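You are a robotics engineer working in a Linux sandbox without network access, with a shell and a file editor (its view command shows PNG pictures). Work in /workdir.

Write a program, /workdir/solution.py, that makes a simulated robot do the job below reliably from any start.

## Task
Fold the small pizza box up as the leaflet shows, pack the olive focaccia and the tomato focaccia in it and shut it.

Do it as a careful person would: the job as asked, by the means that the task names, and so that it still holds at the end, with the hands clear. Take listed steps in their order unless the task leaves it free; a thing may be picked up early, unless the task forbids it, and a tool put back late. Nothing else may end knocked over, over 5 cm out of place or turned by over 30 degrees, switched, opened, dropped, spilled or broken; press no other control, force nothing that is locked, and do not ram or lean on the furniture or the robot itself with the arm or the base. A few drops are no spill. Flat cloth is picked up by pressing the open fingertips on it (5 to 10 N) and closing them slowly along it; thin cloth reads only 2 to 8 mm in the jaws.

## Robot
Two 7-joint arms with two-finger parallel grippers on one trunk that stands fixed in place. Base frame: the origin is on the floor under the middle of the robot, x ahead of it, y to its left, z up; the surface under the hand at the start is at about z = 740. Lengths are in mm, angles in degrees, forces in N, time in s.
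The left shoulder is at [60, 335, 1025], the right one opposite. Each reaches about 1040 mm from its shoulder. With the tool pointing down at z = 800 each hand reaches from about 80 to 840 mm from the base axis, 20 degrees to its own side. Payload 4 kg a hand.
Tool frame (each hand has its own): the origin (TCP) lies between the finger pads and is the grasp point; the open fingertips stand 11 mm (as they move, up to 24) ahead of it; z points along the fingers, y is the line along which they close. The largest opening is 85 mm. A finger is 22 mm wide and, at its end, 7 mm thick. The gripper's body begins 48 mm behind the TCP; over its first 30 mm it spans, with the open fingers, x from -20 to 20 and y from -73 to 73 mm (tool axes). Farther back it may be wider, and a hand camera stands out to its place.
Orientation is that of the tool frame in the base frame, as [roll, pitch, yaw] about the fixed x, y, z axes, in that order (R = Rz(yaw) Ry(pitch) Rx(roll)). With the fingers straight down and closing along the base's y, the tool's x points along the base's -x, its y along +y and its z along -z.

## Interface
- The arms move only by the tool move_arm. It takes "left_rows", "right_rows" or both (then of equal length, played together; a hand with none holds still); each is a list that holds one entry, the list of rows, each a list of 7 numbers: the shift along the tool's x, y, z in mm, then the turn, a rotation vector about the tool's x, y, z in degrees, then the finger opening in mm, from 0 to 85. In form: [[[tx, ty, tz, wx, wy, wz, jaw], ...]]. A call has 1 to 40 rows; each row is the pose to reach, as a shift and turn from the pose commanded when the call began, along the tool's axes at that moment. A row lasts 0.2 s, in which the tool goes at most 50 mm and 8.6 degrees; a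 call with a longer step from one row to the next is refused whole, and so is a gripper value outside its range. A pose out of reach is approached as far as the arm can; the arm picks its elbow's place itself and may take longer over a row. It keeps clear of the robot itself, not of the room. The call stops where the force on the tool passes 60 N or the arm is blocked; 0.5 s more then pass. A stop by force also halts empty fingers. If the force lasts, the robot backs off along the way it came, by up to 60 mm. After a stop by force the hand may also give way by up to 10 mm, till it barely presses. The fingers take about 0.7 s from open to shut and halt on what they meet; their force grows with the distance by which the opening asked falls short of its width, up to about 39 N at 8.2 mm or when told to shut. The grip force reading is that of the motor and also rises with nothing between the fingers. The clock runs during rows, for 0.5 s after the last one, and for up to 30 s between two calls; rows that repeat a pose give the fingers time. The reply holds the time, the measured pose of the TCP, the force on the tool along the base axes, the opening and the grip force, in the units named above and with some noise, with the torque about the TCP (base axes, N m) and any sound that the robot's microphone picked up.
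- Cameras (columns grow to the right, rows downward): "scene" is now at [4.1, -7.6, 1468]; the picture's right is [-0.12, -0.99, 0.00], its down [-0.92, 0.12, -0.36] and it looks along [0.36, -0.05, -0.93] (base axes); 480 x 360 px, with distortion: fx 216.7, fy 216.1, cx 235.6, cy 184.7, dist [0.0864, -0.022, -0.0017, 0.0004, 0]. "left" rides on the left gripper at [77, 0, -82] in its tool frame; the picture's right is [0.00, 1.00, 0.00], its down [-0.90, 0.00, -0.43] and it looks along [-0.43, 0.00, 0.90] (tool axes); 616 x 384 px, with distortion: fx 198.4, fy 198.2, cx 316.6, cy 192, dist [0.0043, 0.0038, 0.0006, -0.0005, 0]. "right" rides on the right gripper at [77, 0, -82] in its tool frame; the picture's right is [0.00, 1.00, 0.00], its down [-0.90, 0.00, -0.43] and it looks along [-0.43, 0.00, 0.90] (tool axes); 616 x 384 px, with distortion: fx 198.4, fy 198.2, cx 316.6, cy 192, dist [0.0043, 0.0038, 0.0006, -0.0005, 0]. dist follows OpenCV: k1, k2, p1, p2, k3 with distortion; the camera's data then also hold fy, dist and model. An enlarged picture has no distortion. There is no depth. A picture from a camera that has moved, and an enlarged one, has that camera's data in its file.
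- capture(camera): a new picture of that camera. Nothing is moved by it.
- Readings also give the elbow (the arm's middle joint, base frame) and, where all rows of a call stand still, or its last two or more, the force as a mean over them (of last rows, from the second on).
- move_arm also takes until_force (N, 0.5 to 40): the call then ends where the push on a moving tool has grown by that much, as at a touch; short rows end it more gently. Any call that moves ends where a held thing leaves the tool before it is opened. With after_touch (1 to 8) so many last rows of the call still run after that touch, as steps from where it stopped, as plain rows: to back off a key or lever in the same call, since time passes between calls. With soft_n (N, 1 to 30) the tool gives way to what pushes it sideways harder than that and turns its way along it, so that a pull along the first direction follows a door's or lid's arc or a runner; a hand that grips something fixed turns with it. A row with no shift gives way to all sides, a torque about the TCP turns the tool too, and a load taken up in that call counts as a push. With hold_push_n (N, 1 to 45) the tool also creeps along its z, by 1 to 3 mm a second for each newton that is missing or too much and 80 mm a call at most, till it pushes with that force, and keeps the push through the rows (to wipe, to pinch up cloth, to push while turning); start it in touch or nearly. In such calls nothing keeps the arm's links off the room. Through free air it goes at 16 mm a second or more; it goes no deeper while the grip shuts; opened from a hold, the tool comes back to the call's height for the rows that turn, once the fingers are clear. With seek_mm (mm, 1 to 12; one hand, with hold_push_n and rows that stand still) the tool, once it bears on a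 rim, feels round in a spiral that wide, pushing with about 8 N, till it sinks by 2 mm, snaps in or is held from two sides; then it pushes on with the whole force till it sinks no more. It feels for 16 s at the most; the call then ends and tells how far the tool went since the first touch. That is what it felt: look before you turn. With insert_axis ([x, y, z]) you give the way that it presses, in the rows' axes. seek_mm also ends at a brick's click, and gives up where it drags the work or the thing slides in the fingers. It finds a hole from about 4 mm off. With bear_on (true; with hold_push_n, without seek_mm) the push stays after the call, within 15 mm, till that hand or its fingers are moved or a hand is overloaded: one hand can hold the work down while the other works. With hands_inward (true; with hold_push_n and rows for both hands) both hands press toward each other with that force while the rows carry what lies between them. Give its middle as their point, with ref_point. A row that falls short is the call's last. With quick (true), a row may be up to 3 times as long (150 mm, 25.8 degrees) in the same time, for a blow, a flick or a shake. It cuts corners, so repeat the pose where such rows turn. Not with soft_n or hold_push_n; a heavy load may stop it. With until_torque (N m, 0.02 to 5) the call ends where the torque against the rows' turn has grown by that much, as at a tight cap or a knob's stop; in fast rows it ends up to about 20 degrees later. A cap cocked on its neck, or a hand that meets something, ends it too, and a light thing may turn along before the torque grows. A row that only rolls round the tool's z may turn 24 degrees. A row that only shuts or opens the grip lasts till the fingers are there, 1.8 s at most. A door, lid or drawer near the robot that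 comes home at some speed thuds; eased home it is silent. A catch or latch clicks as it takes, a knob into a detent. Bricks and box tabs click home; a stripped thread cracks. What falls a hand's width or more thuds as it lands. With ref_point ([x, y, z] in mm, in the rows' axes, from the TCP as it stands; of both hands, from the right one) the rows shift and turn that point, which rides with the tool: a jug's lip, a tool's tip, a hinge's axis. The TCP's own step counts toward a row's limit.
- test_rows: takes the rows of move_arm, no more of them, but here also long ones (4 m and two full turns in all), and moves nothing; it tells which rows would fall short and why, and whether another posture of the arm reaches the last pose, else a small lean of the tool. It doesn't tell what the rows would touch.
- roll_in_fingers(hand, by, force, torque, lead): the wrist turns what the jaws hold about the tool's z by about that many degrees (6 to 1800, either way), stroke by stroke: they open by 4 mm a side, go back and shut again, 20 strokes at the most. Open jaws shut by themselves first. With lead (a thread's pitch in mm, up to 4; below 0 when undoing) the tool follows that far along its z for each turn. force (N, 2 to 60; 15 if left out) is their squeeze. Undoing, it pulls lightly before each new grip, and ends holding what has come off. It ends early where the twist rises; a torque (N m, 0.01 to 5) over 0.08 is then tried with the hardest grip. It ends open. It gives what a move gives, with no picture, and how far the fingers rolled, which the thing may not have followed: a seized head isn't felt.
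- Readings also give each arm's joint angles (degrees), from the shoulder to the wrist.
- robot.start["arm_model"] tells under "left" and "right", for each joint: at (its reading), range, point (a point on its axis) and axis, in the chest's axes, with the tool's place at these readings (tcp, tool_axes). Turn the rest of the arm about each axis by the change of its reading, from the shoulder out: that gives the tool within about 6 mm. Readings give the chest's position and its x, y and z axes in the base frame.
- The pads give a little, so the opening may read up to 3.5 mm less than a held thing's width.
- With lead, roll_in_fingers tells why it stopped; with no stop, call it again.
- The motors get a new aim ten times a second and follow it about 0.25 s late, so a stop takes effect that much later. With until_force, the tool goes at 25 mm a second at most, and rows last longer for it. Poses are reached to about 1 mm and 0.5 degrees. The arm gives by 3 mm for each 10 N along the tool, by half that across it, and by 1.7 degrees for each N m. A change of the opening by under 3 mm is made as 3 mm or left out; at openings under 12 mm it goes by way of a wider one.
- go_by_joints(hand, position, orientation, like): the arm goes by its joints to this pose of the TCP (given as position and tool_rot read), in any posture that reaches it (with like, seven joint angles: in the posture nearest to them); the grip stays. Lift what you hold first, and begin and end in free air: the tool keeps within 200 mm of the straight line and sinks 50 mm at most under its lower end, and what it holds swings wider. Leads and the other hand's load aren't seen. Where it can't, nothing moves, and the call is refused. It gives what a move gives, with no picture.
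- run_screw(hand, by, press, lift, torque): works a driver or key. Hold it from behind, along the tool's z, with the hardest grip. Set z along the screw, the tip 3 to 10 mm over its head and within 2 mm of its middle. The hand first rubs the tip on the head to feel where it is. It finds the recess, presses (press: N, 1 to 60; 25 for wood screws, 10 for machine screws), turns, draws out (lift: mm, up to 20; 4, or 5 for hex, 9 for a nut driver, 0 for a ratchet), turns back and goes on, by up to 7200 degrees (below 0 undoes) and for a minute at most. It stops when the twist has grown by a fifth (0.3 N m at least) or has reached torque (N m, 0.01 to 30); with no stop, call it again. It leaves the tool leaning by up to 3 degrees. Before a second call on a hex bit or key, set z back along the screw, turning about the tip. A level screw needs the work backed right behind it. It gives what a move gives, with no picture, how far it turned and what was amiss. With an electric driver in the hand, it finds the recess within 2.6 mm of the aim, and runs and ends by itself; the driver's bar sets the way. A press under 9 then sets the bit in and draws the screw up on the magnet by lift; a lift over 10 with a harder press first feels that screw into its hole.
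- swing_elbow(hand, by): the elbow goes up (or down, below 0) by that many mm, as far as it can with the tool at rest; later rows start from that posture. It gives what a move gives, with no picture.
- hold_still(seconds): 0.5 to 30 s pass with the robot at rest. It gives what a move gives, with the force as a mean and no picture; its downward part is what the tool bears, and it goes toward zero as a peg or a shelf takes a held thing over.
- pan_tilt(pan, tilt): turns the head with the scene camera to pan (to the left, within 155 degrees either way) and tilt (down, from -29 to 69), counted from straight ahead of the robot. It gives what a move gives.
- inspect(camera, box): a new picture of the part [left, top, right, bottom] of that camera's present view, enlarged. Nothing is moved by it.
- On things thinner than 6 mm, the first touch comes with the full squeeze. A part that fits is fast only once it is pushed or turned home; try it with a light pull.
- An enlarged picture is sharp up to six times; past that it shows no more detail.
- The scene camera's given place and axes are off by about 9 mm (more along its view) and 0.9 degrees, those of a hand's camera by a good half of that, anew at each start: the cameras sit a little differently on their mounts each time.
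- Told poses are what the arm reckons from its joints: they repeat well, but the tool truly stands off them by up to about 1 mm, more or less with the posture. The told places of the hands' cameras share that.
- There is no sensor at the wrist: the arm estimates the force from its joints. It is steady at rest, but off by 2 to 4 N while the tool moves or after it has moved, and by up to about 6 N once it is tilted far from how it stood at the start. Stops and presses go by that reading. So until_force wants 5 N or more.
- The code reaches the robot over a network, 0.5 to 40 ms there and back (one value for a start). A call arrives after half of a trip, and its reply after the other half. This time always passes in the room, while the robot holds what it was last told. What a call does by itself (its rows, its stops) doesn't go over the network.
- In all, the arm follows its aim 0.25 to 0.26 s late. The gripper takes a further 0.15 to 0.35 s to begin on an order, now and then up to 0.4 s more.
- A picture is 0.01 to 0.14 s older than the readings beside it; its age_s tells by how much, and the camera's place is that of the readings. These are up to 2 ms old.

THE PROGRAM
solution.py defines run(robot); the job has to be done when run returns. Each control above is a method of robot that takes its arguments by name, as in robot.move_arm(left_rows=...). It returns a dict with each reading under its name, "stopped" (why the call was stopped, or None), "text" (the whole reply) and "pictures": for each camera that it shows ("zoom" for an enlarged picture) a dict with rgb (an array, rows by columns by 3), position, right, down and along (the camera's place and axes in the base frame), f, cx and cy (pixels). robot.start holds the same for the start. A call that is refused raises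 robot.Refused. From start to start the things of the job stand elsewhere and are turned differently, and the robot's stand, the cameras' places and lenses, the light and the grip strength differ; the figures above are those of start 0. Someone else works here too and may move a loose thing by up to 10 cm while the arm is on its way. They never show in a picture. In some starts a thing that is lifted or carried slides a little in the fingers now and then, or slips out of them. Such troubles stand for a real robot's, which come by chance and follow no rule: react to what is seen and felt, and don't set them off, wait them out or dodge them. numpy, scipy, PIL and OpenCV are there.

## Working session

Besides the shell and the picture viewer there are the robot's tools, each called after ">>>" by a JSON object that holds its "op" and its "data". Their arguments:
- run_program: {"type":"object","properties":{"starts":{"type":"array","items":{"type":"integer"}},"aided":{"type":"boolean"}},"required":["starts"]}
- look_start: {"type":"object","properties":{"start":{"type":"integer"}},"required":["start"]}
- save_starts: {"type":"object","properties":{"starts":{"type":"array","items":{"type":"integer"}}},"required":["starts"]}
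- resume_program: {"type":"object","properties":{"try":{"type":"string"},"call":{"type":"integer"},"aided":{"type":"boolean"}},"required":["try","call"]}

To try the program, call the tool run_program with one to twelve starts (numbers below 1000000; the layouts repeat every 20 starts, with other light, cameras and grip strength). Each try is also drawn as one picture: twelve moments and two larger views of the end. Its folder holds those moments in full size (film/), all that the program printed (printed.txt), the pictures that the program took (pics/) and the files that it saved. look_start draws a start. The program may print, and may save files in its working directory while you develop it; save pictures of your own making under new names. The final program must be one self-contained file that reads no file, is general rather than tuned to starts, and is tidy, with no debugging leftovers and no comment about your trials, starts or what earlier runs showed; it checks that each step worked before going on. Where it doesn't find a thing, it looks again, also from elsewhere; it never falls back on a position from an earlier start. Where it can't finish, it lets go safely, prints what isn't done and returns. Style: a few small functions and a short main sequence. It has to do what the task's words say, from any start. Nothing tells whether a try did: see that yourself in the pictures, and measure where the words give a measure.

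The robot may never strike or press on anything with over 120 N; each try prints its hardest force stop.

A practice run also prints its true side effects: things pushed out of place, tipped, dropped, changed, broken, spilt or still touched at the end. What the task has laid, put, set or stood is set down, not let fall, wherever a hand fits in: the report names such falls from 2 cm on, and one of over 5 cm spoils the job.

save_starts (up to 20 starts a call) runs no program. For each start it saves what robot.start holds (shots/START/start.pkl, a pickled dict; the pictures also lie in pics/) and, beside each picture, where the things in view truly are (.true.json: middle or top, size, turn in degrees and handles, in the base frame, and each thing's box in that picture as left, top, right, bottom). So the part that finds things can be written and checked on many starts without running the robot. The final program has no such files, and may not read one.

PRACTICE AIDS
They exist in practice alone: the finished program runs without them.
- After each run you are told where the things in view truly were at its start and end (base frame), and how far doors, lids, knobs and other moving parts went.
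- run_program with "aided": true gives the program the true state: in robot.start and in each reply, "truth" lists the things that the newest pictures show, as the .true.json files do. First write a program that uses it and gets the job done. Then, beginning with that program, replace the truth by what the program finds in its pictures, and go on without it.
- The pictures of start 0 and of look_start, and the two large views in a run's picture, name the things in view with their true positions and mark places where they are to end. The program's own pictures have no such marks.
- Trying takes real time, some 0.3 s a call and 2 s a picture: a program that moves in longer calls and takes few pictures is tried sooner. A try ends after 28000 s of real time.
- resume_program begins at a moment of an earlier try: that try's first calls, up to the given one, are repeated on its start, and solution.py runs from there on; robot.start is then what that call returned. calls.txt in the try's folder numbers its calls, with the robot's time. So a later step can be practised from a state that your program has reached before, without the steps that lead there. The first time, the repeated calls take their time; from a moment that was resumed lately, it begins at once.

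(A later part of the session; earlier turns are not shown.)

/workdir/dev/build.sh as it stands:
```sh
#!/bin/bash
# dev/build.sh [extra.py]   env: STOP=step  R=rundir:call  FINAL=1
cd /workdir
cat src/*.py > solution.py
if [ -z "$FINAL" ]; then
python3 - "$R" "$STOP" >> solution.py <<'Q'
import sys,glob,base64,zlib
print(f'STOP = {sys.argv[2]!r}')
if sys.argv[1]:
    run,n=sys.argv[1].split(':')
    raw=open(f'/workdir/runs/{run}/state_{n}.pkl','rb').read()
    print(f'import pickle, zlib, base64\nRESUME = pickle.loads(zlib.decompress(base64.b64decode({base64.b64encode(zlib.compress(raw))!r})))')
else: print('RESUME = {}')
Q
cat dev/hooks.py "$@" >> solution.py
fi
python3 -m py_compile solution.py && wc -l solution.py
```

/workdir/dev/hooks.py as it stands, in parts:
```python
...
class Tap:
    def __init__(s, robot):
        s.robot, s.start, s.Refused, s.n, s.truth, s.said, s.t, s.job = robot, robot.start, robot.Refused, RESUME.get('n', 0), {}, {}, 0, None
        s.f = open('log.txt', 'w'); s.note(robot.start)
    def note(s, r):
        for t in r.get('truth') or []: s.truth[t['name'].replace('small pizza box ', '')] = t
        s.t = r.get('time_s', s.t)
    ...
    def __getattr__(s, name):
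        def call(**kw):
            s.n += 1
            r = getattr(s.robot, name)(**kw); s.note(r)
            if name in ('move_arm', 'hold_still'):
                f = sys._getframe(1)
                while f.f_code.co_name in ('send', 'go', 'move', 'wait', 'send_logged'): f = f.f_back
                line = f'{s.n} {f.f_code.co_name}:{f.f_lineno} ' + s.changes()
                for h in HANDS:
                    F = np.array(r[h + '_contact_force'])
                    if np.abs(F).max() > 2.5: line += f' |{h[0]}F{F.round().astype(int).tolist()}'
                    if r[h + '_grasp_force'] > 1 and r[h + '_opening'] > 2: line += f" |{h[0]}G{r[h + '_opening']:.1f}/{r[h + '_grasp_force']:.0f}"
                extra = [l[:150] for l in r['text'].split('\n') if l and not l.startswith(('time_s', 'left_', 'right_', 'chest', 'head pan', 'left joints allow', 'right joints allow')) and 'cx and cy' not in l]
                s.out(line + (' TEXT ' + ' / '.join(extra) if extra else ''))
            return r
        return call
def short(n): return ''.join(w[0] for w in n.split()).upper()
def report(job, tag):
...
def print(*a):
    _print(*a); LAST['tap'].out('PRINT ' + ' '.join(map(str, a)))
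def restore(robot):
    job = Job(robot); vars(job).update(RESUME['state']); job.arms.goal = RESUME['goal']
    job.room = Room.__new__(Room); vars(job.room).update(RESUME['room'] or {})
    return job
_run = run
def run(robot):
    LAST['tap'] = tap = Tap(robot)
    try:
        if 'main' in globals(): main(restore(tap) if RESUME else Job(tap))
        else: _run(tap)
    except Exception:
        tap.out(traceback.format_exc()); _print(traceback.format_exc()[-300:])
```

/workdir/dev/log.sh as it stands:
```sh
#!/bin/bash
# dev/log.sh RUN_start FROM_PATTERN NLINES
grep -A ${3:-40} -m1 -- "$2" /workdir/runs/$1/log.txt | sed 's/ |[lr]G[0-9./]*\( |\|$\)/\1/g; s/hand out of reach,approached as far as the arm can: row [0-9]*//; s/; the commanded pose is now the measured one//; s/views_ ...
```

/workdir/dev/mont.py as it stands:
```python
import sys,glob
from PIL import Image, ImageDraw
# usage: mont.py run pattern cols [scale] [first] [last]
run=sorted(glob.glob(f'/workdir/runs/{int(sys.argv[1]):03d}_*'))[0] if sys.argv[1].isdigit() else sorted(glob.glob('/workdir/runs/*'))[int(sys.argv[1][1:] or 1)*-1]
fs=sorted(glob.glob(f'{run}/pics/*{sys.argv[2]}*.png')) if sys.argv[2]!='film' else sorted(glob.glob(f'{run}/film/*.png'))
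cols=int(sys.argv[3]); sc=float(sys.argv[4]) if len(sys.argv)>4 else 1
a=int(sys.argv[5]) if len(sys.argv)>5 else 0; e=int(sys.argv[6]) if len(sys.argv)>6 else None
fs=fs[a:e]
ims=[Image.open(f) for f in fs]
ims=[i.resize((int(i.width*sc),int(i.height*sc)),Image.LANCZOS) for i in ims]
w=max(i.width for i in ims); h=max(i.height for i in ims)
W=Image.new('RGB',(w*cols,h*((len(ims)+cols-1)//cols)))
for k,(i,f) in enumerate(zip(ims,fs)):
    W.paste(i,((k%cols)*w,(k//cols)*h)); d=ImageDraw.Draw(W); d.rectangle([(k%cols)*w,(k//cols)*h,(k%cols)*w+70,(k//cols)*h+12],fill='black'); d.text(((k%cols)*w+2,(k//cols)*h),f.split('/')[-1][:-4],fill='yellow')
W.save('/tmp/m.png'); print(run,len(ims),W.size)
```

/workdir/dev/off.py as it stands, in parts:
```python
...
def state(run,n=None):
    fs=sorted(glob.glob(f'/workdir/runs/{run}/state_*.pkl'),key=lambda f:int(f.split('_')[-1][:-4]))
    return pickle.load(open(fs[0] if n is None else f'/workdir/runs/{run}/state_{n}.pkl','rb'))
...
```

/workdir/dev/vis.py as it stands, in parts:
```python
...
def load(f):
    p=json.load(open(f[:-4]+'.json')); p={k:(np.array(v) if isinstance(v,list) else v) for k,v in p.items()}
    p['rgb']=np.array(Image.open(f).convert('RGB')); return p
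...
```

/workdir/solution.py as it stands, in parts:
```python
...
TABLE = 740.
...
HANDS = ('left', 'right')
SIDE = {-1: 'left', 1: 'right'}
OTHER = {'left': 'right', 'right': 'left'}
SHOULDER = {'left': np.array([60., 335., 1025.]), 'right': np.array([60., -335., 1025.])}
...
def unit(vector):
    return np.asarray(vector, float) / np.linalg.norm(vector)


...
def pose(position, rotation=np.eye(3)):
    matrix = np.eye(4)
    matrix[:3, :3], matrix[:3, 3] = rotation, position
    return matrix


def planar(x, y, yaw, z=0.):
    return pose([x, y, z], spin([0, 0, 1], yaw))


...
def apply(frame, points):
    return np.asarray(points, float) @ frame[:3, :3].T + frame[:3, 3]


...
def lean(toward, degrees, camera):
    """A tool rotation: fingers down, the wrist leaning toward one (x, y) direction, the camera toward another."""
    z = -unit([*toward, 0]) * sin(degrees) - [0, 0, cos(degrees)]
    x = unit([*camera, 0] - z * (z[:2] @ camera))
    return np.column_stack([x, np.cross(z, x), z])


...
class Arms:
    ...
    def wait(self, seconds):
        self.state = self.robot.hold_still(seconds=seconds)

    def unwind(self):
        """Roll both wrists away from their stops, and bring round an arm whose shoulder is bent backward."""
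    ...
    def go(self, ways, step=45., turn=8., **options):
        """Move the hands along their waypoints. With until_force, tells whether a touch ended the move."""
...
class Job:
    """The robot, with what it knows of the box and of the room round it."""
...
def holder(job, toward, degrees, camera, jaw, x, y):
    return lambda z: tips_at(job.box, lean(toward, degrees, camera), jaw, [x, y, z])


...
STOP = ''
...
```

```bash
cd /workdir; for n in 3 15 9 1 18; do echo "--- $n"; grep -E "==|survey|wanted|board=|PRINT" runs/043_start$n/log.txt | sed 's/ |[lr][FG].*//' | cut -c1-150 | head -$([ $n = 3 ] && echo 16 || echo 9); done; dev/log.sh 043_start1 "## fold_ears" 12;  dev/log.sh 043_start15 "## fold_front" 9; dev/log.sh 043_start18 "## fold_flap" 14
```

```text
--- 3
1 unwind:207 board=(356,-92,744,68) olive=(340,-131,758,66) leafl=(740,555,873,-97) box=(376,197,741,-10) tomat=(371,-53,758,70)
10 == blank t=13 box=[375.9,197.1,-9.7] err=[-0.1,0.1,0.3]  share=0.77
survey edge=[220.0,0.0,0.0] leaflet=[619.0,365.0,-99.0] true=[[619.0,358.0,-97.0]]
wanted [325.0,196.0,-46.0]
17 == look t=23 box=[361.3,183.4,-34.4] err=[-0.2,-0.9,-0.4]  share=0.59
wanted [311.0,201.0,-70.0]
21 views_from_above:591 board=(341,-106,744,77)
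23 == look t=32 box=[331.3,189.2,-64.6] err=[-0.4,-0.5,-0.6]  share=0.74
wanted [308.0,171.0,-71.0]
29 == look t=40 box=[311.7,169.9,-70.5] err=[0.0,-0.4,-0.5]  share=0.71
wanted [444.0,176.0,-90.0]
35 == look t=50 box=[443.7,176.9,-89.2] err=[0.1,0.7,-0.2]  share=0.98
51 == look t=86 box=[444.2,178.5,-88.9] err=[0.5,0.2,0.1]  share=0.90
67 == look t=122 box=[444.2,176.7,-89.1] err=[0.3,1.2,-0.1]  share=0.81
81 == look t=157 box=[443.9,177.1,-89.1] err=[-0.1,0.9,-0.1] RFE=66/73 share=0.88
95 == look t=191 box=[444.0,176.9,-89.0] err=[0.1,1.0,-0.0] RFE=66/73 LFE=68/72 LBE=76/72 share=0.94
--- 15
4 views_from_above:591 board=(439,-236,744,-18)
10 == blank t=11 box=[499.8,71.1,-122.3] err=[-1.3,0.1,-0.3]  share=0.90
survey edge=[274.0,0.0,0.0] leaflet=[567.0,290.0,-93.0] true=[]
wanted [500.0,24.0,-90.0]
17 == look t=22 box=[500.0,30.4,-93.2] err=[-1.5,0.9,-0.2]  share=0.98
33 == look t=56 box=[500.6,32.8,-92.8] err=[-0.9,1.6,0.2]  share=0.92
49 == look t=92 box=[500.8,32.5,-93.2] err=[-1.6,1.7,-0.2]  share=0.82
63 == look t=126 box=[502.4,33.1,-93.3] err=[-2.2,1.3,-0.3]  share=0.91
77 == look t=159 box=[502.2,32.2,-93.2] err=[-1.2,1.1,-0.2] LFE=66/74 LBE=76/72 share=0.97
--- 9
1 unwind:207 board=(596,-28,744,76) olive=(586,-69,758,74) leafl=(751,602,873,-85) box=(505,229,741,-94) tomat=(606,13,758,78)
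10 == blank t=11 box=[505.5,229.0,-94.0] err=[-0.0,0.5,-0.0]  share=0.88
survey edge=[320.0,0.0,0.0] leaflet=[686.0,395.0,-84.0] true=[[673.0,384.0,-85.0]]
wanted [532.0,240.0,-94.0]
17 == look t=20 box=[532.2,239.6,-94.0] err=[0.4,0.3,-0.0]  share=0.98
33 == look t=54 box=[532.9,240.9,-93.5] err=[1.1,-0.1,0.5]  share=0.92
49 == look t=89 box=[531.9,240.4,-93.5] err=[0.6,-0.1,0.5]  share=0.80
PRINT fold_ears: right hand out of reach,approached as far as the arm can: row 5 (row 5: joint 4 at its end (1 is at the shoulder); short by 7.0 mm an
59 == look t=113 box=[531.4,239.8,-93.5] err=[6.2,0.7,-0.5]  share=0.80
--- 1
1 unwind:207 board=(579,-184,744,-161) olive=(619,-170,758,-163) box=(502,124,741,-93) tomat=(540,-198,758,-159)
10 == blank t=11 box=[502.3,123.9,-93.3] err=[0.1,0.3,-0.3]  share=0.87
survey edge=[324.0,0.0,0.0] leaflet=[582.0,337.0,-105.0] true=[]
wanted [532.0,88.0,-102.0]
17 == look t=20 box=[530.4,88.3,-101.5] err=[0.6,0.5,0.5]  share=0.96
33 == look t=55 box=[531.5,90.9,-101.1] err=[0.0,0.5,-0.1]  share=0.90
49 == look t=91 box=[531.2,91.1,-101.2] err=[-0.1,0.2,-0.2]  share=0.82
PRINT fold_ears: right hand out of reach,approached as far as the arm can: row 9 (row 9: the arm would meet the other arm; short by 8.0 mm and 0.0 deg
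60 == look t=119 box=[530.5,90.5,-101.1] err=[0.4,0.6,-0.1]  share=0.72
--- 18
1 unwind:207 board=(390,-202,744,56) olive=(366,-237,758,54) box=(391,228,741,-137) tomat=(413,-167,758,58)
11 == blank t=18 box=[390.5,227.6,-136.6] err=[0.7,-0.0,0.4]  share=0.77
survey edge=[220.0,0.0,0.0] leaflet=[653.0,373.0,-81.0] true=[]
wanted [432.0,212.0,-101.0]
18 == look t=30 box=[420.4,212.9,-104.3] err=[-0.0,0.4,-0.3]  share=0.91
wanted [444.0,208.0,-90.0]
24 == look t=37 box=[435.9,209.5,-93.9] err=[-0.4,-0.1,0.1]  share=0.97
40 == look t=73 box=[436.2,211.6,-93.5] err=[0.4,0.2,-0.5]  share=0.88
56 == look t=109 box=[435.9,210.5,-93.7] err=[-0.5,-0.1,0.3]  share=0.77
49 ## fold_ears (1,)
52 press:272 box=(531,91,741,-101) |lF[-2,0,20]
53 press:274  |lF[-3,1,18]
54 fold_ears:741  |lF[-3,1,17]
55 fold_ears:742 RFE=143 |lF[-3,1,17] |rF[-1,3,0]
56 fold_ears:743 RFE=77 RS=75 |lF[-3,1,17] TEXT right  (row 9: the arm would meet the other arm; short by 8.0 mm and 0.0 degrees)
PRINT fold_ears: right  (row 9: the arm would meet the other arm; short by 8.0 mm and 0.0 degrees)
57 look:591 box=(530,91,742,-101)
60 == look t=119 box=[530.5,90.5,-101.1] err=[0.4,0.6,-0.1]  share=0.72
77 ## fold_front ()
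79 press:272 box=(501,31,741,-93) |lF[-4,3,18]
80 press:274  |lF[-2,3,32]
81 curl_front:759  |lF[-2,3,32] |rF[1,0,7]
82 curl_front:759  |lF[0,3,31] |rF[-15,1,9]
83 curl_front:759 IW=24 box=(503,30,741,-93) WT=17 |lF[3,2,30] |rF[-13,-1,6]
84 curl_front:759 IW=7 WT=3 |lF[3,2,30]
85 curl_front:759 IW=45 WT=19 |lF[3,2,30] |rF[-6,-1,3]
86 curl_front:759 FW=2 IW=53 WT=18 |lF[3,2,30] |rF[-5,1,3] |rG51.1/2 TEXT right  (row 3: the arm would meet the other arm; short by 4.0 mm and 0.0 degrees)
187 ## fold_flap ()
190 press:272 RBE=101 box=(427,184,742,-91) |rF[-2,4,5]
191 press:274 RBE=105 box=(428,184,741,-91) |rF[-6,2,23]
192 crease:709  |lF[0,1,8] |rF[-6,2,23]
193 crease:710  |lF[4,1,7] |rF[-6,2,23]
194 crease:711  |rF[-6,2,23]
195 crease:712  |lF[0,1,4] |rF[-6,2,23]
196 crease:713  |rF[-6,2,24]
197 crease:719  |rF[-6,2,23]
198 look:591 RBE=98 box=(428,180,742,-92) |rF[-2,3,0]
199 look:591  |rF[0,3,-3]
201 == look t=412 box=[426.2,179.0,-91.7] err=[1.0,-1.8,0.3]  share=0.92
```

```bash
cd /workdir; python3 dev/mont.py 43 film 4 0.55 >/dev/null; ls runs/043_start1/film runs/043_start15/film; python3 - <<'P'
import cv2,glob,numpy as np
ims=[]
for r,k in (('043_start1',8),('043_start15',8),('043_start8',7),('043_start18',11)):
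    fs=sorted(glob.glob(f'/workdir/runs/{r}/film/*.png')); ims.append(cv2.resize(cv2.imread(fs[k]),(640,480)))
cv2.imwrite('/tmp/m.png',np.vstack([np.hstack(ims[:2]),np.hstack(ims[2:])]))
P
```

```text
runs/043_start1/film:
00_0s.png
01_11s.png
02_18s.png
03_36s.png
04_48s.png
05_66s.png
06_77s.png
07_96s.png
08_107s.png
09_133s.png
10_151s.png
11_168s.png

runs/043_start15/film:
00_0s.png
01_11s.png
02_27s.png
03_47s.png
04_68s.png
05_84s.png
06_97s.png
07_116s.png
08_140s.png
09_169s.png
10_201s.png
11_234s.png
```

View /tmp/m.png

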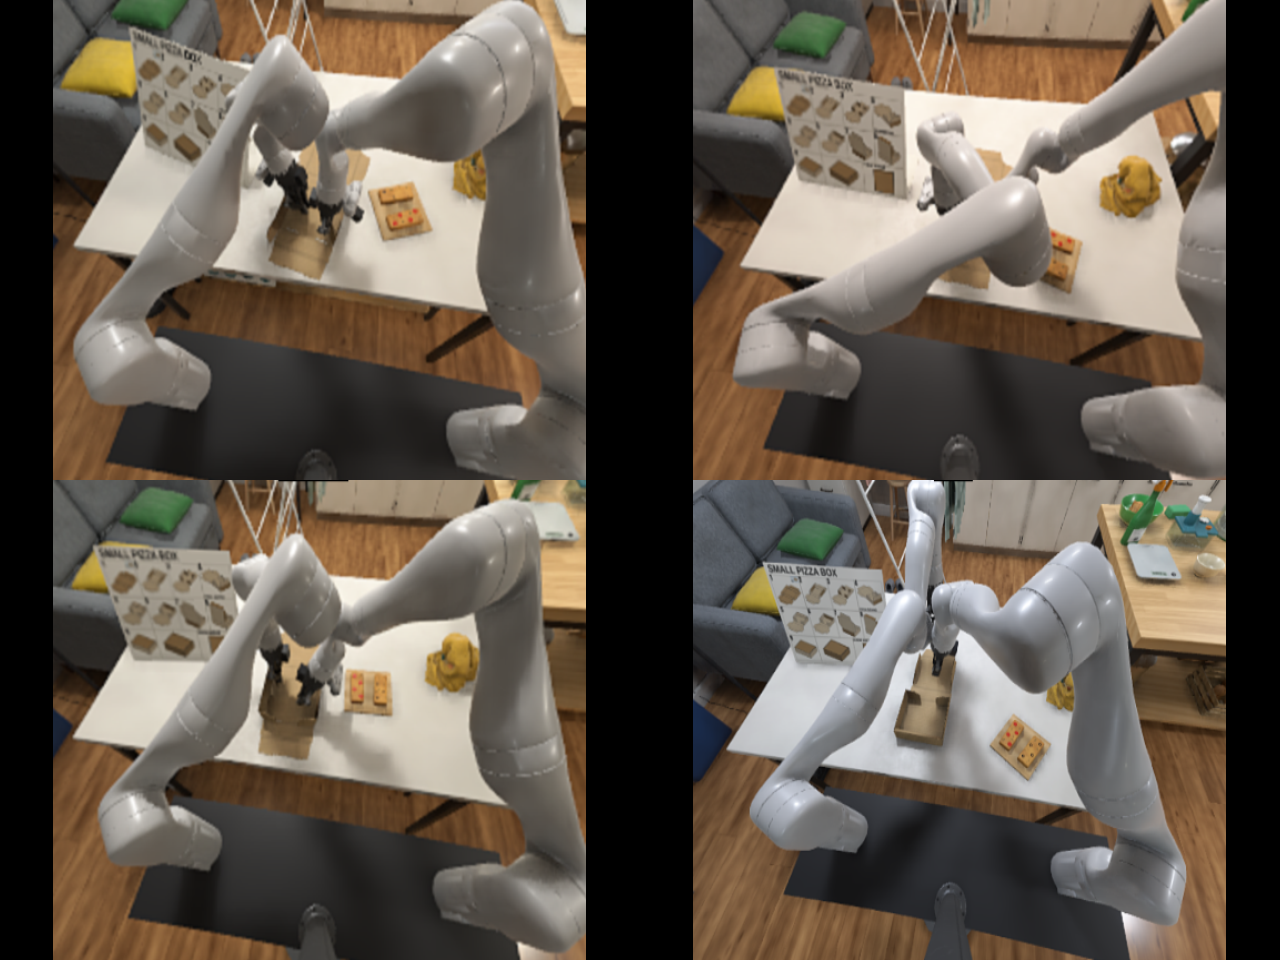

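```bash
cd /workdir
python3 - <<'P'
def sub(f,a,b):
    s=open(f).read(); assert a in s,(f,a); open(f,'w').write(s.replace(a,b))
sub('dev/hooks.py',"def short(n)",'''def swivel(r, h):
    R = Rotation.from_euler('xyz', r[h + '_tool_rot'], degrees=True).as_matrix()
    a = unit(np.array(r[h + '_position']) - 310 * R[:, 2] - SHOULDER[h]); e = np.array(r[h + '_elbow']) - SHOULDER[h]
    out = unit(np.cross([0, 0, 1], a)) * (1 if h == 'left' else -1)
    return round(np.degrees(np.arctan2(e @ out, e @ unit([0, 0, 1] - a * a[2]))))
def short(n)''')
sub('dev/hooks.py',"if name in ('move_arm', 'hold_still'):","if name in ('move_arm', 'hold_still', 'swing_elbow', 'go_by_joints'):")
sub('dev/hooks.py',"                for h in HANDS:\n","""                sw = [swivel(r, h) for h in HANDS]
                if np.abs(np.subtract(sw, s.sw)).max() > 7: line += f' E{sw}'; s.sw = sw
                for h in HANDS:
""")
sub('dev/hooks.py',"s.f = open('log.txt', 'w');","s.sw = [99, 99]; s.f = open('log.txt', 'w');")
sub('dev/hooks.py','''def restore(robot):
    job = Job(robot);''','''def restore(robot):
    robot.start = {**robot.robot.hold_still(seconds=.5), 'truth': True}
    RESUME = min(RESUMES, key=lambda d: np.linalg.norm(d['goal']['left'][0][:3, 3] - robot.start['left_position']))
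    robot.n = RESUME['n'] + 1
    for h in HANDS: robot.note(robot.robot.capture(camera=h)); robot.n += 1
    job = Job(robot);''')
sub('dev/hooks.py',"RESUME.get('n', 0)","0")
sub('dev/hooks.py',"restore(tap) if RESUME else","restore(tap) if RESUMES else")
open('dev/build.sh','w').write('''#!/bin/bash
# dev/build.sh [extra.py]   env: STOP=step  R="rundir:call rundir:call"  FINAL=1
cd /workdir
cat src/*.py > solution.py
if [ -z "$FINAL" ]; then
python3 - "$R" "$STOP" >> solution.py <<'Q'
import sys,glob,base64,zlib,pickle,numpy as np
print(f'STOP = {sys.argv[2]!r}')
states=[pickle.load(open('/workdir/runs/{}/state_{}.pkl'.format(*r.split(':')),'rb')) for r in sys.argv[1].split()]
for d in states:
    if d['room']: d['room']['distance']=np.minimum(d['room']['distance'],200).astype(np.uint8).astype(np.float32)
print(f'import pickle, zlib, base64\\nRESUMES = pickle.loads(zlib.decompress(base64.b64decode({base64.b64encode(zlib.compress(pickle.dumps(states)))!r})))')
Q
cat dev/hooks.py "$@" >> solution.py
fi
python3 -m py_compile solution.py && wc -l solution.py
''')
P
cat > dev/x1.py <<'P'
def main(job):
    a = job.arms; t = job.robot
    def say(tag): t.out(f"   {tag} t={t.t:.0f} sw={[swivel(a.state, h) for h in HANDS]} {[np.round(a.state[h + '_joint angles']).astype(int).tolist() for h in HANDS]}")
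    say('start'); a.unwind(); say('unwound')
    job.box = planar(500, 150, -90, TABLE)
    def look():
        ways = {}
        for s, hand in SIDE.items():
            camera = np.array([0, s]); spot = apply(job.box, [0, 70, 223]) + [0, -s * 110, 0] - np.array([*camera, 0]) * 35
            ways[hand] = [(pose(spot, lean(-camera, 25, camera)), 85)]
        a.go(ways); say('look')
    def side(s):
        a.go({OTHER[SIDE[s]]: [holder(job, [-s, 0], 22, [-s, 0], 70, 5 * s, 0)(60)], SIDE[s]: [holder(job, [s, 0], 5, [0, 1], 50, 122 * s, 0)(60)]}); say(f'side {s}')
    look(); side(1); look(); side(-1); look(); side(1); a.wait(3); say('waited')
    for h in HANDS: a.state = t.swing_elbow(hand=h, by=150); say('swung ' + h)
    a.state = t.swing_elbow(hand='left', by=-30); say('down left')
    look(); side(1); look()
    T = a.goal['left'][0]
    for like in ([-20, 30, -60, 80, 30, 80, 60], [-30, 40, -80, 80, 40, 80, 60]):
        a.state = t.go_by_joints(hand='left', position=T[:3, 3].tolist(), orientation=Rotation.from_matrix(T[:3, :3]).as_euler('xyz', degrees=True).tolist(), like=like); say('joints')
    side(1); look(); side(-1); look()
P
dev/build.sh dev/x1.py; grep -A28 -m1 "^120 " runs/043_start3/log.txt | head -7 | cut -c1-200
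```

```text
1132 solution.py
120 lock_front:785 FW=84 IW=79 LFE=89 LS=88 RFE=89 RS=88 box=(443,177,741,-89) WT=55 |lF[-1,0,6] |rF[1,0,5] TEXT stopped in row 2 (right hand): the held thing left the tool; the commanded pose is now 
121 lock_front:785 FW=87 IW=92 LS=89 RS=89 WT=61 |lF[0,2,36] |lG54.4/12 |rF[16,1,26] |rG8.4/2
122 lock_front:785 FW=90 IW=113 LFE=90 RFE=90 box=(441,177,741,-89) WT=65 |lF[-2,2,36] |lG54.8/12 |rF[18,2,14]
123 lock_front:785 IW=108 box=(440,177,741,-89) WT=66 |lF[-3,2,37] |lG54.8/12 |rF[19,2,10]
124 lock_front:785 IW=112 WT=67 |lF[-3,2,38] |lG54.8/12 |rF[18,3,10]
125 lock_front:785 IW=110 WT=68 |lF[-3,2,38] |lG54.8/12 |rF[16,0,13]
126 lock_front:786 FW=50 IW=72 LFE=80 LS=80 RFE=80 RS=81 WT=37 |lF[-3,2,38] |lG54.8/12
```

>>> {"op": "run_program", "data": {"starts": [8], "aided": true}}

```text
start 8: the program ran to its end; ended at 88 s after 32 calls; force stops 0; side effects: none; picture: runs/044_start8/film.png
truly, at the start (base frame, mm): small pizza box middle [515.0, 166.0, 741.0], turned -92.0 degrees; olive focaccia middle [566.0, -148.0, 758.0], turned 90.0 degrees; small pizza box inside top [517.0, 166.0, 743.0], turned -92.0 degrees; tomato focaccia middle [562.0, -64.0, 758.0], turned 94.0 degrees; focaccia board middle [564.0, -106.0, 744.0], turned 92.0 degrees; small pizza box left side middle [519.0, 280.0, 741.0], turned to 0.0 degrees (shut 90.0, open 0.0); small pizza box left front ear middle [412.0, 283.0, 741.0], turned to -0.0 degrees (shut 90.0, open 0.0); small pizza box front wall middle [409.0, 170.0, 741.0], turned to -0.0 degrees (shut 90.0, open 0.0); small pizza box wall top middle [381.0, 171.0, 741.0], turned to -0.0 degrees (shut 90.0, open 0.0); small pizza box left back ear middle [625.0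, 276.0, 741.0], turned to 0.0 degrees (shut 90.0, open 0.0); small pizza box back wall middle [622.0, 162.0, 741.0], turned to -0.0 degrees (shut 90.0, open 0.0); small pizza box inner wall middle [354.0, 172.0, 741.0], turned to 0.0 degrees (shut 90.0, open 0.0); small pizza box right side middle [511.0, 52.0, 741.0], turned to 0.0 degrees (shut 90.0, open 0.0); small pizza box right front ear middle [404.0, 56.0, 741.0], turned to -0.0 degrees (shut 90.0, open 0.0); small pizza box right back ear middle [617.0, 49.0, 741.0], turned to 0.0 degrees (shut 90.0, open 0.0); small yellow t-shirt middle [698.0, -411.0, 772.0], its own corners (two of the hem, then the upper outer ends) [[619.0, -415.0, 741.0], [691.0, -407.0, 741.0], [747.0, -509.0, 741.0], [643.0, -334.0, 741.0]], the middle of its top edge [782.0, -434.0, 745.0], 21% lying open
truly, at the end (base frame, mm): small pizza box middle [515.0, 166.0, 741.0], turned -92.0 degrees; olive focaccia middle [566.0, -148.0, 758.0], turned 90.0 degrees; small pizza box inside top [517.0, 166.0, 743.0], turned -92.0 degrees; tomato focaccia middle [562.0, -64.0, 758.0], turned 94.0 degrees; small pizza box left side middle [519.0, 280.0, 741.0], turned to 0.0 degrees (shut 90.0, open 0.0); small pizza box left back ear middle [625.0, 276.0, 741.0], turned to 0.0 degrees (shut 90.0, open 0.0); small pizza box right back ear middle [617.0, 49.0, 741.0], turned to 0.0 degrees (shut 90.0, open 0.0); small pizza box right side middle [511.0, 52.0, 741.0], turned to 0.0 degrees (shut 90.0, open 0.0); focaccia board middle [564.0, -106.0, 744.0], turned 92.0 degrees; small pizza box back wall middle [622.0, 162.0, 741.0], turned to -0.0 degrees (shut 90.0, open 0.0); small pizza box left front ear middle [412.0, 283.0, 741.0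], turned to -0.0 degrees (shut 90.0, open 0.0); small pizza box right lid wing middle [722.0, 56.0, 741.0], turned to 0.0 degrees (shut 90.0, open 0.0); small pizza box left lid wing middle [729.0, 262.0, 741.0], turned to 0.0 degrees (shut 90.0, open 0.0); small pizza box right front ear middle [404.0, 56.0, 741.0], turned to -0.0 degrees (shut 90.0, open 0.0); small pizza box lid middle [722.0, 159.0, 741.0], turned to 0.0 degrees (shut 90.0, open 0.0); small pizza box front wall middle [409.0, 170.0, 741.0], turned to -0.0 degrees (shut 90.0, open 0.0)
truly, parts that move: small pizza box left side turns from 90 (shut) to 0 (open) degrees: 0 at the start, 0 to 0 on the way, 0 at the end; small pizza box left front ear turns from 90 (shut) to 0 (open) degrees: -0 at the start, -0 to -0 on the way, -0 at the end; small pizza box front wall turns from 90 (shut) to 0 (open) degrees: -0 at the start, -0 to -0 on the way, -0 at the end; small pizza box wall top turns from 90 (shut) to 0 (open) degrees: -0 at the start, -0 to -0 on the way, -0 at the end; small pizza box left back ear turns from 90 (shut) to 0 (open) degrees: 0 at the start, 0 to 0 on the way, 0 at the end; small pizza box back wall turns from 90 (shut) to 0 (open) degrees: -0 at the start, -0 to -0 on the way, -0 at the end; small pizza box inner wall turns from 90 (shut) to 0 (open) degrees: 0 at the start, 0 to 0 on the way, 0 at the end; small pizza box right side turns from 90 (shut) to 0 (open) degrees: 0 at the start, 0 to 0 on the way, 0 at the end
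```

```bash
cd /workdir; grep -E "^   |TEXT|Error" runs/044_start8/log.txt | cut -c1-220
```

```text
   start t=0 sw=[14,28] [[-7,22,-29,85,11,76,157],[-14,32,-50,85,25,75,142]]
   unwound t=2 sw=[-30,-20] [[52,27,61,87,-24,80,70],[43,27,42,87,-18,73,60]]
   look t=4 sw=[-18,-13] [[7,36,30,82,-41,80,122],[33,38,21,74,-40,67,88]]
   side 1 t=11 sw=[-40,-34] [[43,50,56,107,-70,69,-42],[61,52,45,83,-45,61,-5]]
   look t=17 sw=[-17,-13] [[7,35,29,82,-41,79,122],[33,38,20,74,-40,67,88]]
   side -1 t=22 sw=[-35,-37] [[38,44,53,107,-49,56,40],[63,57,46,79,-68,61,-88]]
   look t=28 sw=[-18,-14] [[7,35,30,82,-41,80,122],[34,38,22,74,-41,67,89]]
   side 1 t=34 sw=[-40,-34] [[43,50,56,107,-70,69,-43],[61,52,46,83,-45,62,-4]]
   waited t=37 sw=[-40,-34] [[43,50,56,107,-70,69,-42],[61,52,46,83,-45,62,-4]]
14 main:1126  E[-13,-34] TEXT left hand out of reach,approached as far as the arm can: row 1
   swung left t=39 sw=[-13,-34] [[23,39,22,106,-52,48,-55],[61,52,46,83,-45,62,-4]]
15 main:1126  E[-13,-12] TEXT right hand out of reach,approached as far as the arm can: row 1
   swung right t=41 sw=[-13,-12] [[23,39,22,106,-52,48,-55],[46,46,18,82,-22,52,-21]]
   down left t=42 sw=[-31,-12] [[38,45,46,107,-65,61,-46],[46,46,18,82,-22,52,-21]]
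   look t=48 sw=[-10,11] [[-1,34,17,81,-34,76,117],[13,39,-16,73,-15,59,72]]
   side 1 t=54 sw=[-30,-10] [[37,45,46,107,-65,61,-46],[46,46,16,83,-20,51,-22]]
   look t=60 sw=[-9,12] [[-1,34,16,81,-34,76,117],[13,39,-16,74,-15,58,72]]
   joints t=64 sw=[42,12] [[-40,46,-58,80,14,68,79],[13,39,-16,74,-15,58,72]]
   joints t=65 sw=[55,12] [[-44,53,-72,80,27,72,69],[13,39,-16,74,-15,58,72]]
   side 1 t=71 sw=[12,-10] [[-3,40,-17,105,-19,34,-84],[45,46,15,82,-20,52,-23]]
   look t=76 sw=[55,12] [[-44,53,-72,79,26,72,69],[12,39,-17,74,-14,58,71]]
   side -1 t=82 sw=[20,-17] [[-17,39,-31,104,21,42,-24],[52,51,23,78,-49,49,-97]]
   look t=88 sw=[56,12] [[-44,54,-72,79,28,72,68],[13,39,-16,73,-14,59,72]]
```

```bash
cd /workdir; ls; wc -l src/*
```

```text
__pycache__
dev
pics
runs
shots
solution.py
src
start0
  119 src/a_geom.py
  156 src/b_arms.py
  201 src/c_vision.py
   92 src/d_plan.py
  114 src/e_job.py
  171 src/f_fold.py
  161 src/g_pack.py
 1014 total
```

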